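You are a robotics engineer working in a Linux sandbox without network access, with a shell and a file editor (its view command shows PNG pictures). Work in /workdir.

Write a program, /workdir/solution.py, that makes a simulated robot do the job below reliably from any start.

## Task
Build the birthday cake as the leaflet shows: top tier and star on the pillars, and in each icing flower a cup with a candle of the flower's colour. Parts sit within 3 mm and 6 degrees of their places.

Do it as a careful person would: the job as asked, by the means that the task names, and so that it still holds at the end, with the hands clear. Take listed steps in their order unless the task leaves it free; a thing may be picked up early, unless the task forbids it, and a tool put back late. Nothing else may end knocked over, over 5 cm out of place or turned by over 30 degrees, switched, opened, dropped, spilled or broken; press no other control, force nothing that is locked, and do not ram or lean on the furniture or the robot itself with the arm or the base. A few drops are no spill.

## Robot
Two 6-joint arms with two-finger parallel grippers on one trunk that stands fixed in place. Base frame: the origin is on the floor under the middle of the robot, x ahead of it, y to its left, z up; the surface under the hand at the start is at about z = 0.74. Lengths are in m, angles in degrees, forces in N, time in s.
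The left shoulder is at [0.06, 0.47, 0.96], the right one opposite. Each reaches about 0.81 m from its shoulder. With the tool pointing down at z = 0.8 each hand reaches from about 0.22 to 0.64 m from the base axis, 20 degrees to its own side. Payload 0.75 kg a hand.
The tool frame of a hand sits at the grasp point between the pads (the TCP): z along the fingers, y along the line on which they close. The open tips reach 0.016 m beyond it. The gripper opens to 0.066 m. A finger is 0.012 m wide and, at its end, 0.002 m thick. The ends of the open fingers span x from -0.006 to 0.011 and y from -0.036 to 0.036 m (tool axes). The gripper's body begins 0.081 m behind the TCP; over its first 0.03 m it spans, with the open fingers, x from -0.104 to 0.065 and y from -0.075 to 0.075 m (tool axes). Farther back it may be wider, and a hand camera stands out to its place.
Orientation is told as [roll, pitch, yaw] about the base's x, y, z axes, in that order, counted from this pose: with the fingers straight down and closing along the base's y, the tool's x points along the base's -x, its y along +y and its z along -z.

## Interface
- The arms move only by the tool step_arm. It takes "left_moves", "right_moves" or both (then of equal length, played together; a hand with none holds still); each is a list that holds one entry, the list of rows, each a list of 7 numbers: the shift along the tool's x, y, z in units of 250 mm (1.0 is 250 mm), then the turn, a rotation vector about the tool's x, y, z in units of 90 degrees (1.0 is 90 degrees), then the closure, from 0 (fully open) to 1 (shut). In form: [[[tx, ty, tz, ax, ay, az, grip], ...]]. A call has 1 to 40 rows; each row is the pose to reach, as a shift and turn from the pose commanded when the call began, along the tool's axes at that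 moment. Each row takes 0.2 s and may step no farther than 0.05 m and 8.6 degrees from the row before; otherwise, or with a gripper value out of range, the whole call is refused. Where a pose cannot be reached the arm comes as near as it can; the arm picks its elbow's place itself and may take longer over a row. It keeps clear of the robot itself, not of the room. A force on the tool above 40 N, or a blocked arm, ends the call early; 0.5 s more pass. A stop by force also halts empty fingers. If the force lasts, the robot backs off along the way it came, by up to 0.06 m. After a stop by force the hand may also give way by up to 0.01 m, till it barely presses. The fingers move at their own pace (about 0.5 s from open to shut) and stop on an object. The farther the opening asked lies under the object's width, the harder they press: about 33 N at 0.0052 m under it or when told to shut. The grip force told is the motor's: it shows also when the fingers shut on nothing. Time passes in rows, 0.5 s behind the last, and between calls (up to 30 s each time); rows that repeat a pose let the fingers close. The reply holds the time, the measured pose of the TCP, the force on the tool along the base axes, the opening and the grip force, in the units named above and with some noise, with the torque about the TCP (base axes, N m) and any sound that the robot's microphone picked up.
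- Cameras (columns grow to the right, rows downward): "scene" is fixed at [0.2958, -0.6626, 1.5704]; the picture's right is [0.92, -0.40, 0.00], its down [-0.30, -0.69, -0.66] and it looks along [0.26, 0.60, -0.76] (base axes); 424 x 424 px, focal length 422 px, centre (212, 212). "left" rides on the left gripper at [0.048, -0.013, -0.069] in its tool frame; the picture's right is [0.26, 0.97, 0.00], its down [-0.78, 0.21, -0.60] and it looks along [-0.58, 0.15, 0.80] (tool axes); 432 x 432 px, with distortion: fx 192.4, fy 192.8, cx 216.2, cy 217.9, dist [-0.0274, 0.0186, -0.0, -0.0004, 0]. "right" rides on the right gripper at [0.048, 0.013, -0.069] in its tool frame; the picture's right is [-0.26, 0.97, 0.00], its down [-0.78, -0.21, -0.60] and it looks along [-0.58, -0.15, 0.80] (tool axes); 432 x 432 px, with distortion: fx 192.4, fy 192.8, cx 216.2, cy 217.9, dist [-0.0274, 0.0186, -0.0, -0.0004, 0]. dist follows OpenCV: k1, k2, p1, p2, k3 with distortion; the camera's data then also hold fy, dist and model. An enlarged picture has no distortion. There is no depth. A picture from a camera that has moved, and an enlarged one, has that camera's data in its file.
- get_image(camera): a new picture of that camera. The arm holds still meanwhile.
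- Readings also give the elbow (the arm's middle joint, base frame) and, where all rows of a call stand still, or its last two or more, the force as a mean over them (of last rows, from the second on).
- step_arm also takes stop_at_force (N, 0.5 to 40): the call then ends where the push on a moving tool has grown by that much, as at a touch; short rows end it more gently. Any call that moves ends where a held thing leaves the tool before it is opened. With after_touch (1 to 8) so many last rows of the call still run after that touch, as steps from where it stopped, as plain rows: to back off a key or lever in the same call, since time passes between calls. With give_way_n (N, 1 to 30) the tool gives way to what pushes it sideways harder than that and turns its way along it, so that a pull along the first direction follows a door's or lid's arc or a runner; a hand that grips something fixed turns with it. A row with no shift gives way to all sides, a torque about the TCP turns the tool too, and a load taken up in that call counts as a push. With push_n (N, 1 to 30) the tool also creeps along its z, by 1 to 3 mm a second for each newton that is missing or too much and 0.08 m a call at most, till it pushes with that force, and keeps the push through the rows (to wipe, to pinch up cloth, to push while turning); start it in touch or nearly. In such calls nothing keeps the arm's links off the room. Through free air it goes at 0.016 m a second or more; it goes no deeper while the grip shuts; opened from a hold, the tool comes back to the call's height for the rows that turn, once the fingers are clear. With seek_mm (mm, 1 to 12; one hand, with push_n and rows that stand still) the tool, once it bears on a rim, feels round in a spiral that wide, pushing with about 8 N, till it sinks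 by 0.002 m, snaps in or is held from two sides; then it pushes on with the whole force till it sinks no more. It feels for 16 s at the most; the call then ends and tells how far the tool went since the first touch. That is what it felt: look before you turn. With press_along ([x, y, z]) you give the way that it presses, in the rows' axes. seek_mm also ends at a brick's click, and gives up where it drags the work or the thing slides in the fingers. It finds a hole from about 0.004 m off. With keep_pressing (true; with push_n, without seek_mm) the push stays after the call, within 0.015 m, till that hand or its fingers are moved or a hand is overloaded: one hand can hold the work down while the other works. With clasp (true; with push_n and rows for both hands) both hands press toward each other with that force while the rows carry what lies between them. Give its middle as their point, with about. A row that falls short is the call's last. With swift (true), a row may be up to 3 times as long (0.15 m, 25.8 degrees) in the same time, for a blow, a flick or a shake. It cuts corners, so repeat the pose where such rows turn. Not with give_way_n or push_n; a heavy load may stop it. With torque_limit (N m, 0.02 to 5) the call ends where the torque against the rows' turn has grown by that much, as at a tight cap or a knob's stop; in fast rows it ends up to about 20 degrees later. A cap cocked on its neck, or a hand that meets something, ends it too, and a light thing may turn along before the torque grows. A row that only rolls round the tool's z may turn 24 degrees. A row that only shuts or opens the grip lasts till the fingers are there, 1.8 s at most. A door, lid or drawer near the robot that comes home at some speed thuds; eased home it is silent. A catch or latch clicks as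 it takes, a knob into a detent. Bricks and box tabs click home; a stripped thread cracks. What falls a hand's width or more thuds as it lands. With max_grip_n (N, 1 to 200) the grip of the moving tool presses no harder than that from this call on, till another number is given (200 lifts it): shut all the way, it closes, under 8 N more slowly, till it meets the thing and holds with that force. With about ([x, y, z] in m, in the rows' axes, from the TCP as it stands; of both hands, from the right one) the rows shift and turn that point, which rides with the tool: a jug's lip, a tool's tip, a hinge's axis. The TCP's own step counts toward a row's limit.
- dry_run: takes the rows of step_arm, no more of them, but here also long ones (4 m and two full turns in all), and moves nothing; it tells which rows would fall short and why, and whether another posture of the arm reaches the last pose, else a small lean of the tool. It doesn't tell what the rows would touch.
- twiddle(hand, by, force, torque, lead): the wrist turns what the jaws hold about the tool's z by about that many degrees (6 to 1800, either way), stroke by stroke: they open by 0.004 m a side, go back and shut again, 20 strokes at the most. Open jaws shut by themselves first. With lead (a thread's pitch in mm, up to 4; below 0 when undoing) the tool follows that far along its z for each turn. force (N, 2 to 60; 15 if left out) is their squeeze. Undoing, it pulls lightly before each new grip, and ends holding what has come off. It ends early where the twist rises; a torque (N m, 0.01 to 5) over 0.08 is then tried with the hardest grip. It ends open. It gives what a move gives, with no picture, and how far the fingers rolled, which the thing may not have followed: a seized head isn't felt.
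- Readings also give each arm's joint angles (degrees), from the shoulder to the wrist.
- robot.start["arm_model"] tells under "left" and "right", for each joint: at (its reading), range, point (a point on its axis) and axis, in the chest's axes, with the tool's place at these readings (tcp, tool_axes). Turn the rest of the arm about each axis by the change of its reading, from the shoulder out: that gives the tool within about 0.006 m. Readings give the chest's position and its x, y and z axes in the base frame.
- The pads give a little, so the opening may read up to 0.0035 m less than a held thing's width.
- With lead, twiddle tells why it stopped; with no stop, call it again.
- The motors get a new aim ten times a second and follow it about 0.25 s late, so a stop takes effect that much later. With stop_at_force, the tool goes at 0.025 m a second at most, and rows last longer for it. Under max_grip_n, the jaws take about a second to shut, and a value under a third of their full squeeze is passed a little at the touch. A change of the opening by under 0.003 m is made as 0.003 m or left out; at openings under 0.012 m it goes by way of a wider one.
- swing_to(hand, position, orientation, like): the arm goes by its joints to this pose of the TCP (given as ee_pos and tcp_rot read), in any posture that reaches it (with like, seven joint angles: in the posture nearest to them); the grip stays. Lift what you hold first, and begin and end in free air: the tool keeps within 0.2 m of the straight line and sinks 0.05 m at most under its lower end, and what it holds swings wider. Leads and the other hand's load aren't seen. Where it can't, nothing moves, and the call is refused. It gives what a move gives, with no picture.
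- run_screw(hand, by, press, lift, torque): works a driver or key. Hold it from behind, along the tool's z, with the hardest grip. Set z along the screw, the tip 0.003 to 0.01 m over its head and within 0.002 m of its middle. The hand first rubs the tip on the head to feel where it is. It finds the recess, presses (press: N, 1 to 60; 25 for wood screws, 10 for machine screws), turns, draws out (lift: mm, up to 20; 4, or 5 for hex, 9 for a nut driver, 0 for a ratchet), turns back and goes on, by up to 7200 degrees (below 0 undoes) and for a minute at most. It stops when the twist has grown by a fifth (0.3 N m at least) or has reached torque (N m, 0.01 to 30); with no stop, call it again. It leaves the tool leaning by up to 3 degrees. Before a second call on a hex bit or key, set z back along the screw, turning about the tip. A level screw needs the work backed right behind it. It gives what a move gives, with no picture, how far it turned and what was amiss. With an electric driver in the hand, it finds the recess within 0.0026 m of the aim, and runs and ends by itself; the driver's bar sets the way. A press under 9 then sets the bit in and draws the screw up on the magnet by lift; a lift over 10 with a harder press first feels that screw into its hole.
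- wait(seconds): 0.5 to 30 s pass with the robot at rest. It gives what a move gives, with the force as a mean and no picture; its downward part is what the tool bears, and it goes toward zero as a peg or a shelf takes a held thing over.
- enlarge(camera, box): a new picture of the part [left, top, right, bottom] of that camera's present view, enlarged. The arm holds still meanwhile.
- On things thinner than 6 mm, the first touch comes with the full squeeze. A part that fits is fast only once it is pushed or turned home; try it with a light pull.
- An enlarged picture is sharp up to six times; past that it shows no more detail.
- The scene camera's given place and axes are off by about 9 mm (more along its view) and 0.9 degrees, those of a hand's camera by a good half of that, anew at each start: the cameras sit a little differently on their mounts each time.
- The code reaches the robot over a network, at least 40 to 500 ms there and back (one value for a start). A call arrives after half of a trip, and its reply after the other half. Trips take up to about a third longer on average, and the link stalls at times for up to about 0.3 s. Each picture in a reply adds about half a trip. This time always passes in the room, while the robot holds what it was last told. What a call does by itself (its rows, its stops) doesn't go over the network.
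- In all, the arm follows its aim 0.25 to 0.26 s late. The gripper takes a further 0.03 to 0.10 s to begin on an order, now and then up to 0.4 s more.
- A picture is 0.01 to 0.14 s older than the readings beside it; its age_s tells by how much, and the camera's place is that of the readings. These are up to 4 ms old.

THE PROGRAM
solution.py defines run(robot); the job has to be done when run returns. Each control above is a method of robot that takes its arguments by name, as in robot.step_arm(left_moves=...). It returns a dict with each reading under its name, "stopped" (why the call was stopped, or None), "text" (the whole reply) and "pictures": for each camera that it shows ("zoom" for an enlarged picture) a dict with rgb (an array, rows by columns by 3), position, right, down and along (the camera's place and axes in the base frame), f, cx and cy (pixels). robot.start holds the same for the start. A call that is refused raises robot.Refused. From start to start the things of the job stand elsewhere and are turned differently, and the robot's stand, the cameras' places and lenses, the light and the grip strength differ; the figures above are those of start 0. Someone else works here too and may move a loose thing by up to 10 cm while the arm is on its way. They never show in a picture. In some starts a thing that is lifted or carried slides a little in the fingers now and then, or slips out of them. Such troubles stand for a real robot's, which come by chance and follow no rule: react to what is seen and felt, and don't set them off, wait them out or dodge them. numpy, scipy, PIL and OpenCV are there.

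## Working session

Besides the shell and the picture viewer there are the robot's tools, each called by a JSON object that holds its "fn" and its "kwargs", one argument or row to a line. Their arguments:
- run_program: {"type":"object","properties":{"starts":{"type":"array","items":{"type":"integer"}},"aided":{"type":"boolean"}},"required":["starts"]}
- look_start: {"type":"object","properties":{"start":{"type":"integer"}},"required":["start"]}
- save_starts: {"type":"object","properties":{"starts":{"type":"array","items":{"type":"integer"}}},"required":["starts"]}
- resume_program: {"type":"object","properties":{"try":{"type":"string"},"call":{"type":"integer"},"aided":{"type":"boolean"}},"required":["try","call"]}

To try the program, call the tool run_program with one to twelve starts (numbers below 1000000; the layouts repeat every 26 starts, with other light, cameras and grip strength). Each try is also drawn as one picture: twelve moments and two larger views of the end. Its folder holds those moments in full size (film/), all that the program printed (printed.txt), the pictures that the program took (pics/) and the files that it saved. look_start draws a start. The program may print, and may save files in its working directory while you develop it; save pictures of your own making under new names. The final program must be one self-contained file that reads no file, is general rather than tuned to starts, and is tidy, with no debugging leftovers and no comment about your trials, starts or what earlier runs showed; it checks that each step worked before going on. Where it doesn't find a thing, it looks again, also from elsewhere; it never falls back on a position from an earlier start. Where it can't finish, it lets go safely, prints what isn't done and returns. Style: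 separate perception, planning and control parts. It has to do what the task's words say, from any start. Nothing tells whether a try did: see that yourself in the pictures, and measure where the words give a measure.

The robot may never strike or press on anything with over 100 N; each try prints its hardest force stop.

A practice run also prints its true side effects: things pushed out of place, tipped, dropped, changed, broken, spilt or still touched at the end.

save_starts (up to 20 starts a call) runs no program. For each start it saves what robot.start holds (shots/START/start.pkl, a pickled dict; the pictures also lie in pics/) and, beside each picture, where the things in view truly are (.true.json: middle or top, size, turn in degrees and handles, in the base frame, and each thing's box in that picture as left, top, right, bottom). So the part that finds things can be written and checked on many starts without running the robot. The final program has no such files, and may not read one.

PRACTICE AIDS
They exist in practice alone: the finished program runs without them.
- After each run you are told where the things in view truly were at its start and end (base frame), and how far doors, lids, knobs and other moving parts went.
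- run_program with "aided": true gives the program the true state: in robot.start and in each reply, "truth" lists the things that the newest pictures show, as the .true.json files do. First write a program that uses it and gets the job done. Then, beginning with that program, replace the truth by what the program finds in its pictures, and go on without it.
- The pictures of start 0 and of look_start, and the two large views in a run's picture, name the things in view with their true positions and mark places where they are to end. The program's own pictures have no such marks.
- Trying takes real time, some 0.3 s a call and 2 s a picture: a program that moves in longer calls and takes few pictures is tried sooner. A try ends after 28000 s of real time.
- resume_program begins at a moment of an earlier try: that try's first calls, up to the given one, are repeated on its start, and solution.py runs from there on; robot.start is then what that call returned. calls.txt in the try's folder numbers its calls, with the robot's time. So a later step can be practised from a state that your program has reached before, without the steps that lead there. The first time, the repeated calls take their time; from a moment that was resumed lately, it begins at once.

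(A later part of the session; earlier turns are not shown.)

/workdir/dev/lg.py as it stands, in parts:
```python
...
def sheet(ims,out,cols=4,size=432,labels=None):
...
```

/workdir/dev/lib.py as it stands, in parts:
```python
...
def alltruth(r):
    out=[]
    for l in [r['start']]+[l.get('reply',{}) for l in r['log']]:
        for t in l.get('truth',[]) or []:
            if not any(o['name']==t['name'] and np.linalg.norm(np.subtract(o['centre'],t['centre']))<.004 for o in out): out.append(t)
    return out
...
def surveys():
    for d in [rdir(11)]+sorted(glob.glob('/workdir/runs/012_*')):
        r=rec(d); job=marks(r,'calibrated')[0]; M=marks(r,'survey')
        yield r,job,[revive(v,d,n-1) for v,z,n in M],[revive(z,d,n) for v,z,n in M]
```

```bash
cd /workdir; cat src/f_planning.py src/g_control.py
```

```text
# ======================================================================================
# Planning: room for the arm, ways through the air, viewpoints and grasps
# ======================================================================================

FULL_OPENING = 0.066
PAD_X = 4 * MM    # the middle of the pads, beside the TCP


def finger_poses(tool, opening):
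    return [tool @ side @ shift(Y * opening / 2) for side in (np.eye(4), MIRROR)]


def arm_things(arm, q=None):
    """An arm with what it holds, as things that are in the way of others."""
    q = arm.q if q is None else q
    elbow, wrist, _ = arm.kinematics.links(q + arm.kinematics.errors[:6])
    tool = arm.kinematics.tool(q)
    things = [Thing("palm", PALM, tool)]
    things += [Thing("finger", FINGER, pose) for pose in finger_poses(tool, arm.opening)]
    for start, end in ((arm.kinematics.shoulder, elbow), (elbow, wrist)):
        along = turn(Z, bearing(end - start)) @ turn(Y, np.arccos(unit(end - start)[2]))
        things.append(Thing("link", LINK, shift(start) @ along))
    return things + ([Thing("load", arm.load.shape, tool @ arm.hold)] if arm.load else [])


def room(arm, q, obstacles, opening=None, loaded=True, limit=0.02):
    """Free space round the arm beyond its safety margins, at each of many joint readings."""
    q = np.atleast_2d(q)
    opening = arm.opening if opening is None else opening
    fingers = [apply(pose, FINGER.corners) for pose in finger_poses(np.eye(4), opening)]
    if arm.load and loaded:
        fingers.append(apply(arm.hold, arm.load.shape.edges(X)[0][::3]))
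    fingers = np.vstack(fingers)
    points = apply(arm.kinematics.tool(q), np.vstack([fingers, PALM.corners]))
    margins = np.r_[np.interp(fingers[:, 2], [-0.04, 0], [3 * MM, 1 * MM]), [7 * MM] * len(PALM.corners)]
    spare = (clearance(obstacles, points, limit + 7 * MM) - margins).min(1)
    elbow, wrist, _ = arm.kinematics.links(q + arm.kinematics.errors[:6])
    forearm = elbow[:, None] + (wrist - elbow)[:, None] * np.linspace(0, 1, 7)[:, None]
    spare = np.minimum(spare, clearance(obstacles, forearm, limit + 0.055).min(1) - 0.055)
    return np.minimum(spare, limit)


def travel_time(q, other):
    """A measure of the way between two postures."""
    return length((q - other) * [0.5, 0.5, 0.35, 0.2, 0.25, 0.15])


def route(arm, goal, obstacles, margin=0.015):
    """Postures through which the arm gets to a goal, moving evenly by its joints."""
    kinematics, start = arm.kinematics, arm.q
    ends = kinematics.tool(np.array([start, goal]))[:, :3, 3]
    spare_at_ends = room(arm, [start, goal], obstacles)

    def is_free(a, b):
        q = np.linspace(a, b, int(travel_time(a, b) / 0.012) + 2)
        from_ends = length(kinematics.tool(q)[:, None, :3, 3] - ends)
        needed = np.minimum((spare_at_ends - 2 * MM + 0.15 * from_ends).min(1), margin)
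        in_range = kinematics.allows(q) | (from_ends[:, 0] < 0.15)
        return in_range.all() and all((room(arm, q[i::4], obstacles) >= needed[i::4]).all()
                                      for i in range(min(4, len(q))))

    if is_free(start, goal):
        return [goal]
    nodes = [start, goal, arm.home]
    for q, (up, back) in itertools.product(
            (start, goal, (start + goal) / 2), ((0.04, 0), (0.08, 0.02), (0.14, 0.06), (0.1, 0.14))):
        retreat = up * Z - back * apply(turn(Z, q[0]), X)
        nodes.append(kinematics.joints(shift(retreat) @ kinematics.tool(q)))
    nodes += [np.r_[arm.home[:3], q[3:]] for q in (start, goal)]
    nodes += [np.r_[q[0], arm.home[1:]] for q in (start, goal)]
    nodes = [q for q in nodes if np.isfinite(q).all()]
    reached, offers = {}, [(0.0, 0, [])]
    while offers:
        offers.sort(key=lambda offer: -offer[0] - travel_time(nodes[offer[1]], goal))
        cost, node, way = offers.pop()
        if node in reached or (way and not is_free(nodes[way[-1]], nodes[node])):
            continue
        if node == 1:
            return [nodes[n] for n in way[1:]] + [goal]
        reached[node] = cost
        offers += [(cost + 0.03 + travel_time(nodes[node], q), n, way + [node])
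                   for n, q in enumerate(nodes) if n not in reached]
    raise Trouble(f"no free way for the {arm.hand} arm")


def viewpoints(arm, target, distances, off_axis=8 * DEG):
    """Postures from which the camera has a point in view beyond the fingertips, and its places."""
    kinematics = arm.kinematics
    heading, tilt, spin, distance = combinations(
        np.arange(0, 360, 20) * DEG, np.array([5, 20, 35, 50, 65]) * DEG,
        np.arange(0, 360, 45) * DEG, distances)
    attitude = tool_attitude(heading, tilt, spin)
    eye = kinematics.eye()[:3, 3]
    sight = Z * np.cos(off_axis) - unit(eye * [1, 1, 0]) * np.sin(off_axis)
    eyes = target - apply(attitude, sight) * distance[:, None]
    q = kinematics.joints(shift(eyes - apply(attitude, eye)) @ attitude)
    good = np.isfinite(q[:, 0]) & (q[:, 2] > 30 * DEG) & (q[:, 4] > 22 * DEG)
    return q[good], eyes[good]


def first_with_room(arm, q, cost, obstacles, margin=0.015):
    """The indices of the postures that have room, the cheapest first."""
    order = np.argsort(cost)[:np.isfinite(cost).sum()]
    for batch in np.array_split(order, len(order) // 16 + 1):
        if len(batch):
            yield from batch[room(arm, q[batch], obstacles) >= margin]


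def varied_viewpoints(arm, target, obstacles, count):
    """Viewpoints in postures that differ as much as possible, in an order with short ways."""
    q, eyes = viewpoints(arm, target, (0.19, 0.26), 16 * DEG)
    steep = unit(eyes - target)[:, 2] > 0.6
    chosen = [arm.q]
    for _ in range(count):
        apart = length((q[:, None] - np.array(chosen)) * [2, 2, 1.5, 1, 1.5, 0.5]).min(1)
        best = next(first_with_room(arm, q, np.where(steep, -apart, np.inf), obstacles), None)
        if best is not None:
            chosen.append(q[best])
    tour = [chosen.pop(0)]
    while chosen:
        tour.append(chosen.pop(int(np.argmin(travel_time(np.array(chosen), tour[-1])))))
    return tour[1:]


def awkwardness(q):
    """A cost for postures in which the arm is hard to control."""
    return (np.maximum(0, 50 - q[..., 2] / DEG) ** 2 / 400 + np.maximum(0, 35 - q[..., 4] / DEG) ** 2 / 300
            + np.maximum(0, np.abs(q[..., 3]) / DEG - 80) / 60
            + np.maximum(0, np.abs(q[..., 5]) / DEG - 155) / 20)


def grasp_pose(height, reach, around, tilt):
    """The tool in a part's frame, with the part's axis between the pads."""
    in_pads = PAD_X * X + np.multiply.outer(reach, Z)
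    return shift(np.multiply.outer(height, Z)) @ tool_attitude(around, tilt) @ shift(-in_pads)


def station_costs(arm, tools, obstacles, table, opening, rise):
    """Cost of working at each tool pose, reached from above; infinite where that cannot be."""
    flat = tools.reshape(-1, 4, 4)
    q = [arm.kinematics.joints(shift(Z * up) @ flat) for up in (0, rise / 3, rise)]
    cost = np.maximum(awkwardness(q[0]), awkwardness(q[2]) / 2) + length(q[2] - q[0])
    cost[np.isnan(cost + q[1][:, 0])] = np.inf
    for level, around in ((0, [table]), (0, obstacles), (1, obstacles)):
        left = np.flatnonzero(np.isfinite(cost))
        for batch in np.array_split(left, len(left) // 200 + 1):
            if len(batch):
                spare = room(arm, q[level][batch], around, opening, False, 5 * MM)
                cost[batch] += np.where(spare < 0, np.inf, 0 if around == [table] else (1 - spare / (5 * MM)) ** 2)
    return cost.reshape(tools.shape[:-2])


# ======================================================================================
# Control: the arms with their soft, sticking joints, and their cameras
# ======================================================================================

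class Slipped(Trouble):
    """The part has left the fingers."""


class Arm:
    """What is known of one arm: its readings, what it was last told, and what it holds."""

    def __init__(self, hand, readings):
        self.hand, self.kinematics = hand, Kinematics(hand)
        self.home = np.array([-10 if hand == "left" else 10, -15, 92, 0, 88, 0]) * DEG
        self.q, self.closure, self.squeeze = None, 0.0, 200
        self.load, self.hold = None, None    # a held part, and its pose in the tool frame
        self.camera_offsets = []             # of the camera's told place from the readings
        self.update(readings)
        self.guess_command()

    def update(self, readings):
        told = Rotation.from_euler("xyz", readings[f"{self.hand}_tcp_rot"], degrees=True).as_matrix()
        tool = make_pose(told, readings[f"{self.hand}_ee_pos"]) @ TOOL_DOWN
        self.q = self.kinematics.read(readings[f"{self.hand}_joint angles"], tool)
        self.opening = readings[f"{self.hand}_opening"]

    def guess_command(self):
        """After a stop the command is not known exactly; the next journey sets it anew."""
        middle, half = self.kinematics.friction(self.q)
        self.command, self.sure = self.kinematics.nominal(self.q - middle), False
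        self.band = np.array([middle - half, middle + half])

    @property
    def tool(self):
        return self.kinematics.tool(self.q)

    @property
    def aim(self):
        return self.kinematics.nominal_joints(self.command)

    def learn_band(self, moved):
        """A joint that has just moved rests at the trailing edge of its friction band."""
        off, width = self.q - self.aim, 1.6 * self.kinematics.friction(self.q)[1]
        low = np.where(moved > 0.1 * DEG, off, np.where(moved < -0.1 * DEG, off - width, self.band[0]))
        low = np.clip(low, off - width, off)
        self.band = np.array([low, low + width])

    def aims_for(self, postures):
        """Aims that draw the joints through the postures in spite of weight and friction."""
        middle, half = self.kinematics.friction(np.vstack([self.q, postures]))
        side = np.clip((self.band.mean(0) - self.q + self.aim) / (np.ptp(self.band, axis=0) / 2), -1, 1)
        sides = []
        for step in np.diff(np.vstack([self.q, postures]), axis=0):
            side = np.clip(side + step / (0.05 * DEG), -1, 1)
            sides.append(side)
        return postures - middle[1:] + np.array(sides) * half[1:]

    def command_for(self, point, goal):
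        """The command, shifted but not turned, that brings a point of the tool to a goal."""
        probes = np.vstack([np.zeros(3), np.eye(3) * MM])
        aims = self.kinematics.nominal_joints(shift(probes) @ self.command)
        places = apply(self.kinematics.tool(self.q + np.vstack([np.zeros(6), np.eye(6) * 1e-4])), point)
        by_shift, by_joint = (aims[1:] - aims[0]).T / MM, (places[1:] - places[0]).T / 1e-4
        step = np.zeros(3)
        for _ in range(40):
            aim = aims[0] + by_shift @ step
            moved = np.clip(self.q, aim + self.band[0], aim + self.band[1]) - self.q
            step += 0.5 * (goal - places[0] - by_joint @ moved)
        if not np.isfinite(step).all():
            raise Trouble(f"the {self.hand} arm is at the end of its reach")
        return shift(step) @ self.command

    def true_camera(self, told):
        """The true pose of the camera for the pose that a picture is told with."""
        return self.kinematics.tool(self.joints_at(told)) @ self.kinematics.eye()

    def joints_at(self, told):
        offset = np.median(self.camera_offsets, axis=0)
        return self.kinematics.nominal_joints(shift(-offset) @ told @ inverse(self.kinematics.mount))


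def told_pose(picture):
    axes = np.array([picture["right"], picture["down"], picture["along"]]).T
    return make_pose(Rotation.from_matrix(axes).as_matrix(), picture["position"])


class Rig:
    """Moves the arms and takes their pictures."""

    def __init__(self, robot):
        self.robot = robot
        self.arms = [Arm(hand, robot.start) for hand in HANDS]
        self.moves = 0

    def other(self, arm):
        return self.arms[arm is self.arms[0]]

    def call(self, name, **arguments):
        try:
            reply = getattr(self.robot, name)(**arguments)
        except self.robot.Refused as refusal:
            raise Trouble(f"{name} was refused: {refusal}") from None
        if "left_ee_pos" in reply:
            self.moves += 1
            for arm in self.arms:
                arm.update(reply)
                if arm.load:
                    arm.load.pose = arm.tool @ arm.hold
        return reply

    def play(self, commands, **options):
        """Sends rows of commanded poses, given for one arm or, equally many, for both."""
        for first in range(0, len(next(iter(commands.values()))), 40):
            moves, before = {}, {arm: arm.q for arm in commands}
            for arm, poses in commands.items():
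                poses = np.array(poses[first:first + 40])
                steps = difference(inverse(arm.command) @ poses, np.eye(4)) / np.repeat([0.25, np.pi / 2], 3)
                moves[f"{arm.hand}_moves"] = [np.c_[steps, [arm.closure] * len(steps)].tolist()]
            reply = self.call("step_arm", **moves, **options)
            for arm, poses in commands.items():
                arm.command = poses[first:first + 40][-1]
                arm.learn_band(arm.q - before[arm])
            if reply["stopped"]:
                for arm in commands:
                    arm.guess_command()
                raise Trouble(f"the arm was stopped: {reply['stopped']}")

    def rows(self, arm, postures, pace):
        """Commanded poses that lead through the postures at a pace (metres a row)."""
        aims = np.vstack([arm.aim, arm.aims_for(postures)])
        aims = np.vstack([np.linspace(a, b, 4, endpoint=False) for a, b in zip(aims, aims[1:])] + [aims[-1]])
        poses = arm.kinematics.nominal(aims)
        steps = difference(poses[1:], poses[:-1])
        effort = np.max([length(steps[:, :3]) / pace, length(steps[:, 3:]) / (8 * DEG),
                         np.abs(np.diff(aims, axis=0)).max(1) / (12 * DEG)], axis=0)
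        effort = np.r_[0, np.cumsum(effort + 1e-9)]
        at = np.linspace(0, effort[-1], int(effort[-1]) + 2)[1:]
        return list(arm.kinematics.nominal(np.stack([np.interp(at, effort, a) for a in aims.T], -1)))

    def travel(self, arm, waypoints):
        """Goes through free air, evenly by the joints from each posture to the next."""
        self.resume(arm)
        for goal in waypoints:
            self.play({arm: self.rows(arm, np.linspace(arm.q, goal, 12)[1:], 0.045)})

    def resume(self, arm):
        """Makes the command known again by naming a pose where the arm stands."""
        if not arm.sure:
            aim = arm.q - arm.kinematics.friction(arm.q)[0]
            pose = arm.kinematics.nominal(aim)
            angles = Rotation.from_matrix((pose @ TOOL_DOWN)[:3, :3]).as_euler("xyz", degrees=True)
            self.call("swing_to", hand=arm.hand, position=pose[:3, 3].tolist(), orientation=angles.tolist(),
                      like=np.insert(np.degrees(aim * arm.kinematics.signs), 2, 0).tolist())
            arm.command, arm.sure = pose, True

    def line(self, arm, goal, pace=0.012):
        """Moves the tool straight to a pose."""
        start = arm.tool
        way = difference(goal, start)
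        shares = np.linspace(0, 1, int(length(way[:3]) / 0.004) + 3)[1:]
        postures = arm.kinematics.nominal_joints(
            inverse(arm.kinematics.base()) @ np.array([nudged(start, way * s) for s in shares]))
        if np.isnan(postures).any():
            raise Trouble(f"the {arm.hand} arm cannot reach so far")
        self.play({arm: self.rows(arm, postures - arm.kinematics.errors[:6], pace)})

    def creep(self, arm, point, goal):
        """One fine step that brings a point of the tool towards a goal."""
        command = arm.command_for(point, goal)
        way = command[:3, 3] - arm.command[:3, 3]
        count = int(length(way) / 0.02) + 1
        self.play({arm: [shift(way * (n + 1) / count) @ arm.command for n in range(count)]})

    def grip(self, arm, opening, squeeze=200):
        arm.closure = float(np.clip(1 - opening / FULL_OPENING, 0, 1))
        options = {"max_grip_n": squeeze} if squeeze != arm.squeeze else {}
        arm.squeeze = squeeze
        self.play({arm: [arm.command] * 2}, **options)

    def picture(self, arm, target=None, radius=0.0):
        """A view from an arm's camera: the whole of it, or enlarged round a ball."""
        if target is None:
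            picture = self.call("get_image", camera=arm.hand)["pictures"][arm.hand]
        else:
            lens = self.robot.start["pictures"][arm.hand]
            whole = View(lens, arm.tool @ arm.kinematics.eye())
            pixels = whole.project(target + radius * np.vstack([whole.pose[:3, :2].T, -whole.pose[:3, :2].T]))
            half = np.clip(np.ptp(pixels, axis=0).max() / 2, 36, whole.size.min() / 2)
            middle = np.clip(pixels.mean(0), half, whole.size - half)
            box = np.rint(np.r_[middle - half, middle + half]).astype(int).tolist()
            picture = self.call("enlarge", camera=arm.hand, box=box)["pictures"]["zoom"]
        told = told_pose(picture)
        arm.camera_offsets.append(told[:3, 3] - (arm.kinematics.nominal(arm.q) @ arm.kinematics.mount)[:3, 3])
        hands = [thing for a in self.arms for thing in arm_things(a) if thing.name != "load"]
        view = View(picture, arm.true_camera(told), (arm.hand, self.moves), hands)
        view.told = told
        return view
```

```bash
cd /workdir; cat src/h_job.py; cat dev/build.sh dev/shim.py dev/lib.py dev/x1.py dev/t4.py dev/truth.py
```

```text
# ======================================================================================
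# The job
# ======================================================================================

class Job:
    def __init__(self, robot):
        self.rig, self.world = Rig(robot), World()
        self.arms = self.rig.arms
        self.unseen = [Thing("unseen", Shape([Box((170, 1200), (-800, 800), (700, 860))], 1), np.eye(4))]

    # ---- Getting about

    def obstacles(self, arm, without=()):
        things = self.world.things() + self.unseen + arm_things(self.rig.other(arm))
        return [thing for thing in things if thing not in without]

    def go(self, arm, goal):
        if np.abs(goal - arm.q).max() > 1 * DEG:
            self.rig.travel(arm, route(arm, goal, self.obstacles(arm) + [self.world.table]))

    def face(self, arm, target, distances, steepness=0.8):
        """Brings the camera to look steeply down at a point."""
        q, eyes = viewpoints(arm, target, distances)
        cost = travel_time(q, arm.q) + 2 * np.maximum(0, steepness - unit(eyes - target)[:, 2])
        for best in first_with_room(arm, q, cost, self.obstacles(arm) + [self.world.table]):
            return self.go(arm, q[best])
        raise Trouble(f"the {arm.hand} camera cannot be brought to look there")

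    # ---- Calibration

    def calibrate(self):
        """Finds the cake, and learns the errors of both arms by looking at it from all sides."""
        calibration = Calibration(self.arms)
        for arm in self.arms:
            self.rig.grip(arm, FULL_OPENING)
            self.go(arm, arm.home)
        self.search_cake(self.arms[1], calibration)
        behind = Shape([Box((0, 600), (-800, 800), (700, 1030))], 1)
        self.unseen.append(Thing("unseen", behind, shift(X * (self.world.cake.pose[0, 3] + 0.13))))
        for arm, wanted in ((self.arms[1], 9), (self.arms[0], 10), (self.arms[1], 1)):
            got = 0
            for _ in range(3):
                top = self.world.cake.pose[:3, 3]
                for q in varied_viewpoints(arm, top, self.obstacles(arm), wanted - got):
                    self.go(arm, q)
                    got += self.take_sighting(arm, calibration, self.rig.picture(arm, top, 0.11), 0.06)
                if got >= 0.8 * wanted:
                    break
                self.search_cake(arm, calibration)
            else:
                raise Trouble(f"the {arm.hand} arm could not be calibrated")
            self.go(arm, arm.home)

    def search_cake(self, arm, calibration):
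        for x, y in ((0.42, -0.1), (0.54, -0.08), (0.45, 0.08), (0.45, -0.28), (0.32, 0.0), (0.62, 0.1)):
            target = np.array([x, y, CAKE_TOP])
            self.face(arm, target, (0.3, 0.36))
            if self.take_sighting(arm, calibration, self.rig.picture(arm), 0.25, target):
                return
        raise Trouble("the cake was not found")

    def take_sighting(self, arm, calibration, view, spread, around=None):
        cake = self.world.cake
        around = cake.pose[:3, 3] if around is None else around
        match, rough = cake_by_colour([view], around, spread)
        if cake.pose is not None and abs(wrap(yaw_of(rough) - yaw_of(cake.pose))) > np.pi / 2:
            rough = rough @ turn(Z, np.pi)
        guess = sight_cake(view, rough) if match > 0.35 else None
        if guess:
            earlier = sum(sighting[0] is arm for sighting in calibration.sightings)
            allowed = max(0.012, 0.05 - 0.01 * earlier)
            moved = cake.pose is None or length(guess.thing.pose[:3, 3] - cake.pose[:3, 3]) > allowed
            calibration.add(arm, view, guess, moved)
            cake.pose = calibration.solve()
        return guess is not None
#!/bin/bash
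cd /workdir; cat src/[a-z]_*.py dev/shim.py dev/$1 > solution.py; python3 -c "import ast;ast.parse(open('/workdir/solution.py').read())"


# ---- dev shim
import pickle,time,traceback,io,sys
np.set_printoptions(precision=3,suppress=True,linewidth=200)
class Rec:
    def __init__(s,robot): s.r=robot; s.start=robot.start; s.Refused=robot.Refused; s.log=[]; s.n=0; s.truth=list(robot.start.get('truth',[])); s.t=0; s.real=0; s.marks=[]
    def __getattr__(s,name):
        def f(**k):
            t=time.time()
            try: r=getattr(s.r,name)(**k)
            except s.Refused as e: s.log.append(dict(name=name,args=k,refused=str(e))); raise
            s.real+=time.time()-t; s.t=r.get('t',s.t)
            if r.get('pictures'): s.n+=1
            if r.get('truth'): s.truth=r['truth']
            small={**r,'pictures':{c:{**p,'rgb':s.n} for c,p in r.get('pictures',{}).items()}}
            if r.get('stopped') or 'sound' in r.get('text','') or 'hear' in r.get('text',''): print('   !',len(s.log)+1,name,r.get('stopped'),[l for l in r['text'].split('\n') if 'left_' not in l and 'right_' not in l and 'chest' not in l][1:])
            s.log.append(dict(name=name,args=k,reply=small,dt=time.time()-t)); return r
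        return f
_NAMED={id(v):k for k,v in list(globals().items()) if isinstance(v,Shape)}; _NAMED.update({id(v):'KINDS:'+k for k,v in KINDS.items()})
class _P(pickle.Pickler):
    def persistent_id(s,o):
        if id(o) in _NAMED: return _NAMED[id(o)]
        if isinstance(o,type) and globals().get(o.__name__) is o: return o.__name__
        if type(o).__name__ in('Rec','Replay'): return 'REC'
class _U(pickle.Unpickler):
    def persistent_load(s,k): return KINDS[k[6:]] if k.startswith('KINDS:') else globals().get(k)
def dumps(o): b=io.BytesIO(); _P(b).dump(o); return b.getvalue()
def loads(b): return _U(io.BytesIO(b)).load()
REC=None
def mark(tag,o=None): REC.marks.append((len(REC.log),tag,dumps(o)))
def dev(main):
    def run(robot):
        global REC
        REC=Rec(robot); t=time.time(); c=time.process_time()
        try: main(REC)
        except Exception: print(traceback.format_exc()[-1500:])
        print(f'calls {len(REC.log)} pics {REC.n} sim {REC.t:.0f} real {time.time()-t:.0f} in calls {REC.real:.0f}')
        pickle.dump(dict(start={**robot.start,'pictures':{c:{**p,'rgb':0} for c,p in robot.start.get('pictures',{}).items()}},log=REC.log,marks=REC.marks),open('rec.pkl','wb'))
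    return run
import glob,sys,types,numpy as np,cv2,pickle,time
np.set_printoptions(precision=4,suppress=True,linewidth=200)
def source(): return ''.join(open(f).read() for f in sorted(glob.glob('/workdir/src/[a-z]_*.py')))
S=types.ModuleType('sol'); sys.modules['sol']=S
open('/tmp/sol_src.py','w').write(source())
exec(compile(source(),'/tmp/sol_src.py','exec'),S.__dict__)
globals().update({k:v for k,v in S.__dict__.items() if not k.startswith('__')})
from lg import load,picof,sheet,plot,rundir
def campose(p): return make_pose(Rotation.from_matrix(np.array([p['right'],p['down'],p['along']]).T).as_matrix(),p['position'])
def overlay(view,things,scenery=(),k=2,col=(0,255,0)):
    im=cv2.resize(view.rgb,None,fx=k,fy=k,interpolation=cv2.INTER_CUBIC)
    for t in things:
        for u in visible_edges(t,view,scenery)[1]: cv2.circle(im,tuple(np.rint(((u+.5)*k-.5)*16).astype(int).tolist()),14,col,-1,cv2.LINE_AA,4)
    return im
exec(compile(open('/workdir/dev/shim.py').read(),'shim','exec'),S.__dict__); loads=S.loads; dumps=S.dumps
def rdir(n,s=None): return sorted(glob.glob(f'/workdir/runs/{n:03d}_start{"*" if s is None else s}'))[-1]
def rec(d): r=pickle.load(open(d+'/rec.pkl','rb')); r['dir']=d; return r
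import functools,os
@functools.lru_cache(None)
def _files(d): return sorted((f for f in glob.glob(d+'/pics/*.png') if not os.path.basename(f).startswith('000_')),key=lambda f:int(os.path.basename(f).split('_')[0]))
def png(d,n,cam=None): return np.ascontiguousarray(cv2.imread(_files(d)[n-1] if n else f'{d}/pics/000_{cam}.png')[...,::-1])
def marks(r,tag): return [loads(b) for n,t,b in r['marks'] if t==tag]
def revive(v,d,n):
    if hasattr(v,'middle'):
        p=dict(rgb=png(d,n),f=v.focal[0],fy=v.focal[1],cx=v.middle[0]+.5,cy=v.middle[1]+.5,dist=v.distortion if v.distortion.any() else None)
        return View(p,v.pose,v.station,v.occluders)
def alltruth(r):
    out=[]
    for l in [r['start']]+[l.get('reply',{}) for l in r['log']]:
        for t in l.get('truth',[]) or []:
            if not any(o['name']==t['name'] and np.linalg.norm(np.subtract(o['centre'],t['centre']))<.004 for o in out): out.append(t)
    return out
def truthframe(job,T):
    c=[t for t in T if 'iced' in t['name']][0]; P=job.world.cake.pose; yaw=yaw_of(P)+wrap(c['yaw']*DEG-yaw_of(P),np.pi)
    return P@inverse(planar(*c['centre'][:2],CAKE_TOP,yaw))
def surveys():
    for d in [rdir(11)]+sorted(glob.glob('/workdir/runs/012_*')):
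        r=rec(d); job=marks(r,'calibrated')[0]; M=marks(r,'survey')
        yield r,job,[revive(v,d,n-1) for v,z,n in M],[revive(z,d,n) for v,z,n in M]
def main(robot):
    job=Job(robot); job.calibrate(); mark('calibrated',job)
    print(job.world.cake.pose[:3,3],yaw_of(job.world.cake.pose)/DEG,len(robot.log),robot.t)
    for a in job.arms: print((a.kinematics.errors/Kinematics.SPREAD).round(1))
    for arm,s in zip(job.arms,(1,-1)):
        for x,y in ((.27,.42),(.27,.15),(.46,.15),(.46,.42),(.64,.42),(.64,.15)):
            T=np.array([x,y*s,.75]); job.face(arm,T,(.3,.36))
            v=job.rig.picture(arm); z=job.rig.picture(arm,T,.17)
            for w in (v,z): w.smooth=w.rgb=None
            mark('survey',(v,z,robot.n))
        job.go(arm,arm.home)
run=dev(main)
from lib import *
for r,job,V,Zs in surveys():
    T=alltruth(r); F=truthframe(job,T); w=World(); w.cake.pose=job.world.cake.pose; t=time.time()
    w.fixtures+=find_fixtures(V,w.cake)
    print(r['dir'][-7:],[(f.name,(f.pose[:2,3]-w.cake.pose[:2,3]).round(3).tolist(),round(yaw_of(f.pose)/DEG),round(settle_on_edges(f,V,w.things(),[2*MM]),2)) for f in w.fixtures[1:]],round(time.time()-t,1))
    m=Mosaic(V+Zs if len(sys.argv)>1 else V,(.15,-.66),(.85,.66),ignored=[w.cake]+[f for f in w.fixtures if f.name=='leaflet'])
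    for name,col,key in (('plate',None,'plate'),('tier',None,'tier'),('star',None,'star'),('pillar',None,'pillar'),('candle','pink','pink s'),('candle','blue','blue'),('candle','yellow','yellow'),('cup',None,'cup')):
        C=candidates(m,w,name,col,KINDS[name].count+2); tr=np.array([apply(F,np.array(t['centre'])) for t in T if key in t['name']]); out=''
        for i,(v,P) in enumerate(C):
            p=Part(name,P,col); d=length(tr-p.centre).min()/MM if len(tr) else 99
            out+=f' {v:.2f}'+('L' if abs(P[2,2])<.5 else '')+(f'({d:.0f})' if d<15 else '?')
            if i<KINDS[name].count: w.loose.append(p)
        print('  ',key,out,end=' |')
    print(round(time.time()-t,1))
import json,glob,numpy as np
def truth(s):
    out=[]
    for f in sorted(glob.glob(f'/workdir/shots/{s%26}/pics/*.true.json')):
        for t in json.load(open(f))['things']:
            if not any(o['name']==t['name'] and np.linalg.norm(np.subtract(o.get('centre',o.get('middle',o.get('top'))),t.get('centre',t.get('middle',t.get('top')))))<.004 for o in out): out.append(t)
    return out
```

```bash
cd /workdir; cat dev/lg.py dev/feas.py dev/partview.py; ls runs; ls runs/012_start7 runs/012_start7/pics | head -80; cat shots/0/pics/000_scene.true.json | head -c 2500
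```

```text
import pickle,glob,cv2,numpy as np
def rundir(n=None):
    return sorted(glob.glob(f'/workdir/runs/{n:03d}_*' if n else '/workdir/runs/*'))[-1]
def load(n=None): return pickle.load(open(rundir(n)+'/log.pkl','rb'))
def picof(l): return list(l['reply']['pictures'].values())[0]
def sheet(ims,out,cols=4,size=432,labels=None):
    o=[]
    for n,i in enumerate(ims):
        k=size/max(i.shape[:2]); i=cv2.resize(np.ascontiguousarray(i[...,::-1] if i.ndim==3 else np.dstack([i]*3)),None,fx=k,fy=k,interpolation=cv2.INTER_CUBIC if k>1 else cv2.INTER_AREA)
        c=np.zeros((size,size,3),np.uint8); c[:i.shape[0],:i.shape[1]]=i[:size,:size]
        if labels: cv2.putText(c,str(labels[n]),(3,14),cv2.FONT_HERSHEY_SIMPLEX,0.5,(0,255,255),1)
        o.append(c)
    while len(o)%cols: o.append(np.zeros((size,size,3),np.uint8))
    cv2.imwrite(out,np.vstack([np.hstack(o[i:i+cols]) for i in range(0,len(o),cols)]))
def plot(series,out,w=1500,hh=190,marks=()):
    rows=[]
    for name,ys in series:
        im=np.full((hh,w,3),255,np.uint8); ys=[np.array(y,float) for y in ys]; lo=min(np.nanmin(y) for y in ys); hi=max(np.nanmax(y) for y in ys)+1e-9
        Y=lambda v:int(hh-12-(v-lo)/(hi-lo)*(hh-24)); n=len(ys[0]); X=lambda i:int(45+i*(w-50)/n)
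        stp=min([s for s in (.01,.02,.05,.1,.2,.5,1,2,5,10,20,50,100) if (hi-lo)/s<9])
        for v in np.arange(np.ceil(lo/stp)*stp,hi,stp): cv2.line(im,(45,Y(v)),(w,Y(v)),(220,220,220)); cv2.putText(im,f'{v:.2f}',(0,Y(v)+4),0,.38,(0,0,0))
        for m in marks: cv2.line(im,(X(m),0),(X(m),hh),(150,220,150))
        for y,c in zip(ys,[(200,0,0),(0,0,220),(0,140,0),(150,0,150)]):
            P=np.array([(X(i),Y(v)) for i,v in enumerate(y) if np.isfinite(v)]); cv2.polylines(im,[P],False,c)
            for p in P: cv2.circle(im,tuple(map(int,p)),1,c,-1)
        cv2.putText(im,name,(50,12),0,.5,(0,0,0)); rows.append(im)
    cv2.imwrite(out,np.vstack(rows))
from kin import *
import json
def boxpts(x,y,z,st=.008):
    g=[np.linspace(a,b,max(2,int(np.ceil((b-a)/st))+1)) for a,b in (x,y,z)]
    P=np.stack(np.meshgrid(*g,indexing='ij'),-1); m=np.ones(P.shape[:3],bool); m[1:-1,1:-1,1:-1]=False; return P[m]
def hand(h,op):
    P=[]
    for z in np.arange(.016,-.072,-.004):
        x0=np.interp(-z,[-.016,0,.03,.045,.06],[0,-.0065,-.02,-.027,-.02]);x1=np.interp(-z,[-.016,0,.03,.045,.06],[.0085,.0125,.021,.029,.02]); t=np.interp(-z,[-.016,0,.02,.04],[.002,.008,.0175,.026])
        for s in(1,-1):
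            for x in np.linspace(x0,x1,5): P+= [[x,s*(op/2+t),z],[x,s*op/2,z]]
    s=-SIDE[h]
    return np.vstack([P,boxpts((-.023,.023),(-.076,.076),(-.097,-.071)),boxpts((.023,.066),sorted((-.002*s,.026*s)),(-.093,-.066)),boxpts((-.04,.013),(-.02,.062),(-.132,-.097)),boxpts((-.105,-.05),(-.032,.032),(-.137,-.095)),boxpts((-.038,.038),(-.038,.038),(-.23,-.132),.015)])
def cyl(P,c,r,z0,z1):
    a=np.hypot(P[:,0]-c[0],P[:,1]-c[1])-r; b=np.maximum(z0-P[:,2],P[:,2]-z1)
    return (np.hypot(np.maximum(a,0),np.maximum(b,0))+np.minimum(np.maximum(a,b),0)).min()
def clear(P,obs): return min([P[:,2].min()-.76]+[cyl(P,*o) for o in obs])
def options(h,G,obs,op,tilts=range(0,95,10),azs=range(0,360,10),gz=.010,need=.006,spins=(0,180)):
    H=hand(h,op); out=[]
    for sp in spins:
      for t in tilts:
        for az in azs:
            R=toolR(az,t,sp); p=G-R@[.004,0,gz]; Q=ik(h,p,R)
            if not Q or Q[0][2]<np.radians(27): continue
            Q2=ik(h,p+[0,0,.025],R)
            if not Q2 or Q2[0][2]<np.radians(22): continue
            cl=clear(H@R.T+p,obs)
            if cl>need: out.append((sp,t,az,cl,np.degrees(Q[0])))
    return out
def summ(o): return ''.join(('u' if sp else 'd')+(f'{min(ts):2d}-{max(ts):2d} ' if (ts:=[a[1] for a in o if a[0]==sp]) else '      ') for sp in (0,180))
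if __name__=='__main__':
  for s in range(26):
    T=json.load(open(f'../shots/{s}/pics/000_scene.true.json'))['things']; c=np.array(T[0]['centre']); yaw=np.radians(T[0]['yaw'])
    F=[c+Rz(yaw+k*np.pi/3)@[.066,0,0] for k in range(6)]
    print(s)
    for h in ('right','left'):
        line=''
        for k in np.argsort([np.linalg.norm(f[:2]-[.06,-.47]) for f in F])[2:]:
            obs=[(c,.087,.74,.826),(c,.049,.82,.876),(c,.029,.82,.924),(c,.019,.82,.968)]+[(f,.004,.82,.885) for j,f in enumerate(F) if j!=k]
            line+=summ(options(h,np.r_[F[k][:2],.870],obs,.014))+'| '
        print('   ',h[0],line)
import cal4; from cal4 import *
c=np.array([.392,-.1,.822]); h='right'
def base(p,R,x): return rotv(x[:3])@(p-c)+c+x[3:6],rotv(x[:3])@R
cal4.c=c; cal4.h=h; cal4.D=getD(5,h,c,np.radians(116)); X=fit('b',12,lambda d,x:base(*fk(h,d['q']+x[:6]),x[6:]))[1]
def cam(l):
    o,R=campose(picof(l)); Rt=R@MR[h].T; pt=o-Rt@MO[h]
    q=min(ik(h,pt,Rt),key=lambda a:abs(a-canon(h,l['state'][h+'_joint angles'])).sum()); x=X[6:]
    t,R=base(*fk(h,q+x[:6]),x[6:]); return t+R@(MO[h]+X[:3]),R@MR[h]@rotv(X[3:6])
ims=[]
C={'pillar40':([.373,-.317],50,None),'plate40':([.55,-.337],25,None),'tier40':([.436,-.445],35,None),'star40':([.585,-.435],30,-87),'plate0':([.55,-.337],55,'top')}
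for l in load(5):
    if l['name']=='enlarge' and l['tag'] in C:
        p=picof(l); o,Rc=cam(l); xy,r,yaw=C[l['tag']]; t=np.r_[xy,.76]; S=320/r
        ex=np.cross(t-o,[0,0,1]); ex/=np.linalg.norm(ex); ez=np.array([0,0,1.]); z0=2*r-8
        if yaw=='top': ex=Rz(np.radians(-87))[:,0]; ez=Rz(np.radians(-87))[:,1]; t[2]=.763; z0=r
        elif yaw: ex=Rz(np.radians(yaw))[:,0]
        a,z=np.meshgrid((np.arange(640)/S-r)/1000,(z0-np.arange(640)/S)/1000)
        Cc=(t+a[...,None]*ex+z[...,None]*ez-o)@Rc; u=(Cc[...,0]/Cc[...,2]*p['f']+p['cx']-.5).astype('f'); v=(Cc[...,1]/Cc[...,2]*p['f']+p['cy']-.5).astype('f')
        im=cv2.remap(((p['rgb']/255.)**.6*255).astype(np.uint8),u,v,cv2.INTER_CUBIC); ov=im.copy()
        for k in range(-100,100,5):
            x=int((k+r)*S); y=int((z0-k)*S); cv2.line(ov,(x,0),(x,640),(0,0,255),1); cv2.line(ov,(0,y),(640,y),(0,0,255),1)
        im=cv2.addWeighted(im,.8,ov,.2,0)
        for k in range(-100,100,10): cv2.putText(im,str(k),(int((k+r)*S),12),0,.4,(0,0,0)); cv2.putText(im,str(k),(0,int((z0-k)*S)),0,.4,(0,0,0))
        ims.append(im); print(l['tag'],o-t)
sheet(ims,'/tmp/a.png',3,640)
003_start0
004_start2
005_start2
006_start5
007_start2
008_start2
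009_start2
010_start17
010_start2
011_start18
012_start1
012_start14
012_start23
012_start4
012_start7
runs/012_start7:
calls.txt
film
film.png
pics
printed.txt
rec.pkl
solution.py

runs/012_start7/pics:
000_left.json
000_left.png
000_right.json
000_right.png
000_scene.json
000_scene.png
009_right.json
009_right.png
012_zoom.json
012_zoom.png
014_zoom.json
014_zoom.png
017_zoom.json
017_zoom.png
019_zoom.json
019_zoom.png
022_zoom.json
022_zoom.png
024_zoom.json
024_zoom.png
028_zoom.json
028_zoom.png
030_zoom.json
030_zoom.png
033_zoom.json
033_zoom.png
037_zoom.json
037_zoom.png
040_zoom.json
040_zoom.png
042_zoom.json
042_zoom.png
045_zoom.json
045_zoom.png
047_zoom.json
047_zoom.png
050_zoom.json
050_zoom.png
052_zoom.json
052_zoom.png
055_zoom.json
055_zoom.png
057_zoom.json
057_zoom.png
060_zoom.json
060_zoom.png
064_zoom.json
064_zoom.png
068_left.json
068_left.png
069_zoom.json
069_zoom.png
071_left.json
071_left.png
072_zoom.json
072_zoom.png
075_left.json
075_left.png
076_zoom.json
076_zoom.png
078_left.json
078_left.png
079_zoom.json
079_zoom.png
081_left.json
081_left.png
082_zoom.json
082_zoom.png
085_left.json
085_left.png
{"time_s": 0.0, "things": [{"name": "iced birthday cake", "centre": [0.54, -0.067, 0.781], "size": [0.21, 0.21, 0.082], "yaw": 39.0, "tilt": 0, "foot_top_z": [0.74, 0.822], "box": [174, 190, 259, 274]}, {"name": "spiked pillar", "centre": [0.401, -0.309, 0.789], "size": [0.02, 0.02, 0.093], "yaw": -81.0, "tilt": 0, "foot_top_z": [0.743, 0.836], "box": [193, 321, 203, 343]}, {"name": "spiked pillar", "centre": [0.46, -0.3, 0.789], "size": [0.02, 0.02, 0.093], "yaw": -81.0, "tilt": 0, "foot_top_z": [0.743, 0.836], "box": [219, 306, 229, 328]}, {"name": "spiked pillar", "centre": [0.41, -0.364, 0.789], "size": [0.02, 0.02, 0.093], "yaw": -81.0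, "tilt": 0, "foot_top_z": [0.743, 0.836], "box": [208, 344, 218, 366]}, {"name": "spiked pillar", "centre": [0.469, -0.354, 0.789], "size": [0.02, 0.02, 0.093], "yaw": -81.0, "tilt": 0, "foot_top_z": [0.743, 0.836], "box": [234, 328, 245, 350]}, {"name": "separator plate", "centre": [0.579, -0.311, 0.774], "size": [0.098, 0.098, 0.029], "yaw": -81.0, "tilt": 0, "foot_top_z": [0.76, 0.789], "box": [254, 290, 301, 333]}, {"name": "small top tier", "centre": [0.477, -0.431, 0.784], "size": [0.058, 0.058, 0.048], "yaw": -81.0, "tilt": 0, "foot_top_z": [0.76, 0.808], "box": [244, 358, 278, 399]}, {"name": "gold star topper", "centre": [0.624, -0.405, 0.774], "size": [0.038, 0.005, 0.062], "yaw": -81.0, "tilt": 0, "foot_top_z": [0.743, 0.805], "box": [316, 327, 330, 345]}, {"name": "pink striped candle", "centre": [0.58, 0.315, 0.773], "size": [0.006, 0.006, 0.06], "yaw": -90.0, "tilt": 0, "foot_top_z": [0.743, 0.803]}, {"name": "candle cup", "centre": [0.376, 0.154, 0.747], "size": [0.016, 0.016, 0.03], "yaw": 164.0, "tilt": 88, "foot_top_z": [0.736, 0.758]}, {"name": "blue striped candle", "centre": [0.645, 0.25, 0.773], "size": [0.006, 0.006, 0.06], "yaw": -90.0, "tilt": 0, "foot_top_z": [0.743, 0.803]}, {"name": "candle cup", "centre": [0.605, 0.09, 0.755], "size": [0.016, 0.016, 0.03], "yaw": 145.0, "tilt": 180, "foot_top_z": [0.74, 0.77], "box": [213, 181, 219, 190]}, {"name": "yellow striped candle", "centre": [0.58, 0.185, 0.773], "size": [0.006, 0.006, 0.06], "yaw": -90.0, "tilt": 0, "foot_top_z": [0.743, 0.803]}, {"name": "candle cup", "centre": [0.631, 0.363, 0.759], "size": [0.016, 0.016, 0.03], "yaw": -16.0, "tilt": 6, "foot_top_z": [0.743, 0.775]}, {"name": "pink striped candle", "centre": [0.645, 0.185, 0.773], "size": [0.006, 0.006, 0.06], "yaw": -90.0, "tilt":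 0, "foot_top_z": [0.743, 0.803]}, {"name": "candl
```

View /workdir/start0/pics/000_scene.png

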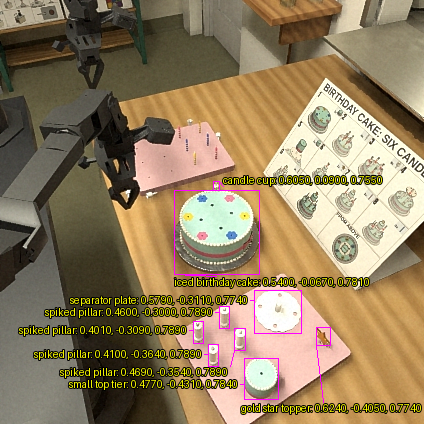

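```bash
cd /workdir/dev; cat > t5.py <<'E'
from lib import *
L=list(surveys()); r,job,V,Zs=L[int(sys.argv[1])]
print(r['dir'])
sheet([z.rgb for z in Zs],'/workdir/pics/o.png',4,432)
print(Zs[0].rgb.shape, V[0].rgb.shape, Zs[0].focal)
T=alltruth(r)
for t in T: print(t['name'],t['centre'],t['size'],t['yaw'],t['tilt'])
E
python3 t5.py 0
```

```text
/workdir/runs/011_start18
(432, 432, 3) (432, 432, 3) 397.6
iced birthday cake [0.452, -0.032, 0.781] [0.21, 0.21, 0.082] -108.0 0
spiked pillar [0.303, -0.238, 0.789] [0.02, 0.02, 0.093] -94.0 0
spiked pillar [0.363, -0.241, 0.789] [0.02, 0.02, 0.093] -94.0 0
spiked pillar [0.299, -0.293, 0.789] [0.02, 0.02, 0.093] -94.0 0
spiked pillar [0.359, -0.296, 0.789] [0.02, 0.02, 0.093] -94.0 0
separator plate [0.475, -0.279, 0.774] [0.098, 0.098, 0.029] -94.0 0
small top tier [0.349, -0.373, 0.784] [0.058, 0.058, 0.048] -94.0 0
gold star topper [0.499, -0.38, 0.774] [0.038, 0.005, 0.062] -94.0 0
candle cup [0.658, 0.361, 0.747] [0.016, 0.016, 0.03] -70.0 85
pink striped candle [0.48, 0.365, 0.773] [0.006, 0.006, 0.06] -90.0 0
candle cup [0.281, 0.307, 0.747] [0.016, 0.016, 0.03] 140.0 86
blue striped candle [0.545, 0.3, 0.773] [0.006, 0.006, 0.06] -90.0 0
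yellow striped candle [0.48, 0.235, 0.773] [0.006, 0.006, 0.06] -90.0 0
candle cup [0.595, 0.293, 0.747] [0.016, 0.016, 0.03] 151.0 86
pink striped candle [0.545, 0.235, 0.773] [0.006, 0.006, 0.06] -90.0 0
candle cup [0.604, 0.268, 0.747] [0.016, 0.016, 0.03] 22.0 86
candle cup [0.28, 0.395, 0.747] [0.016, 0.016, 0.03] -176.0 88
```

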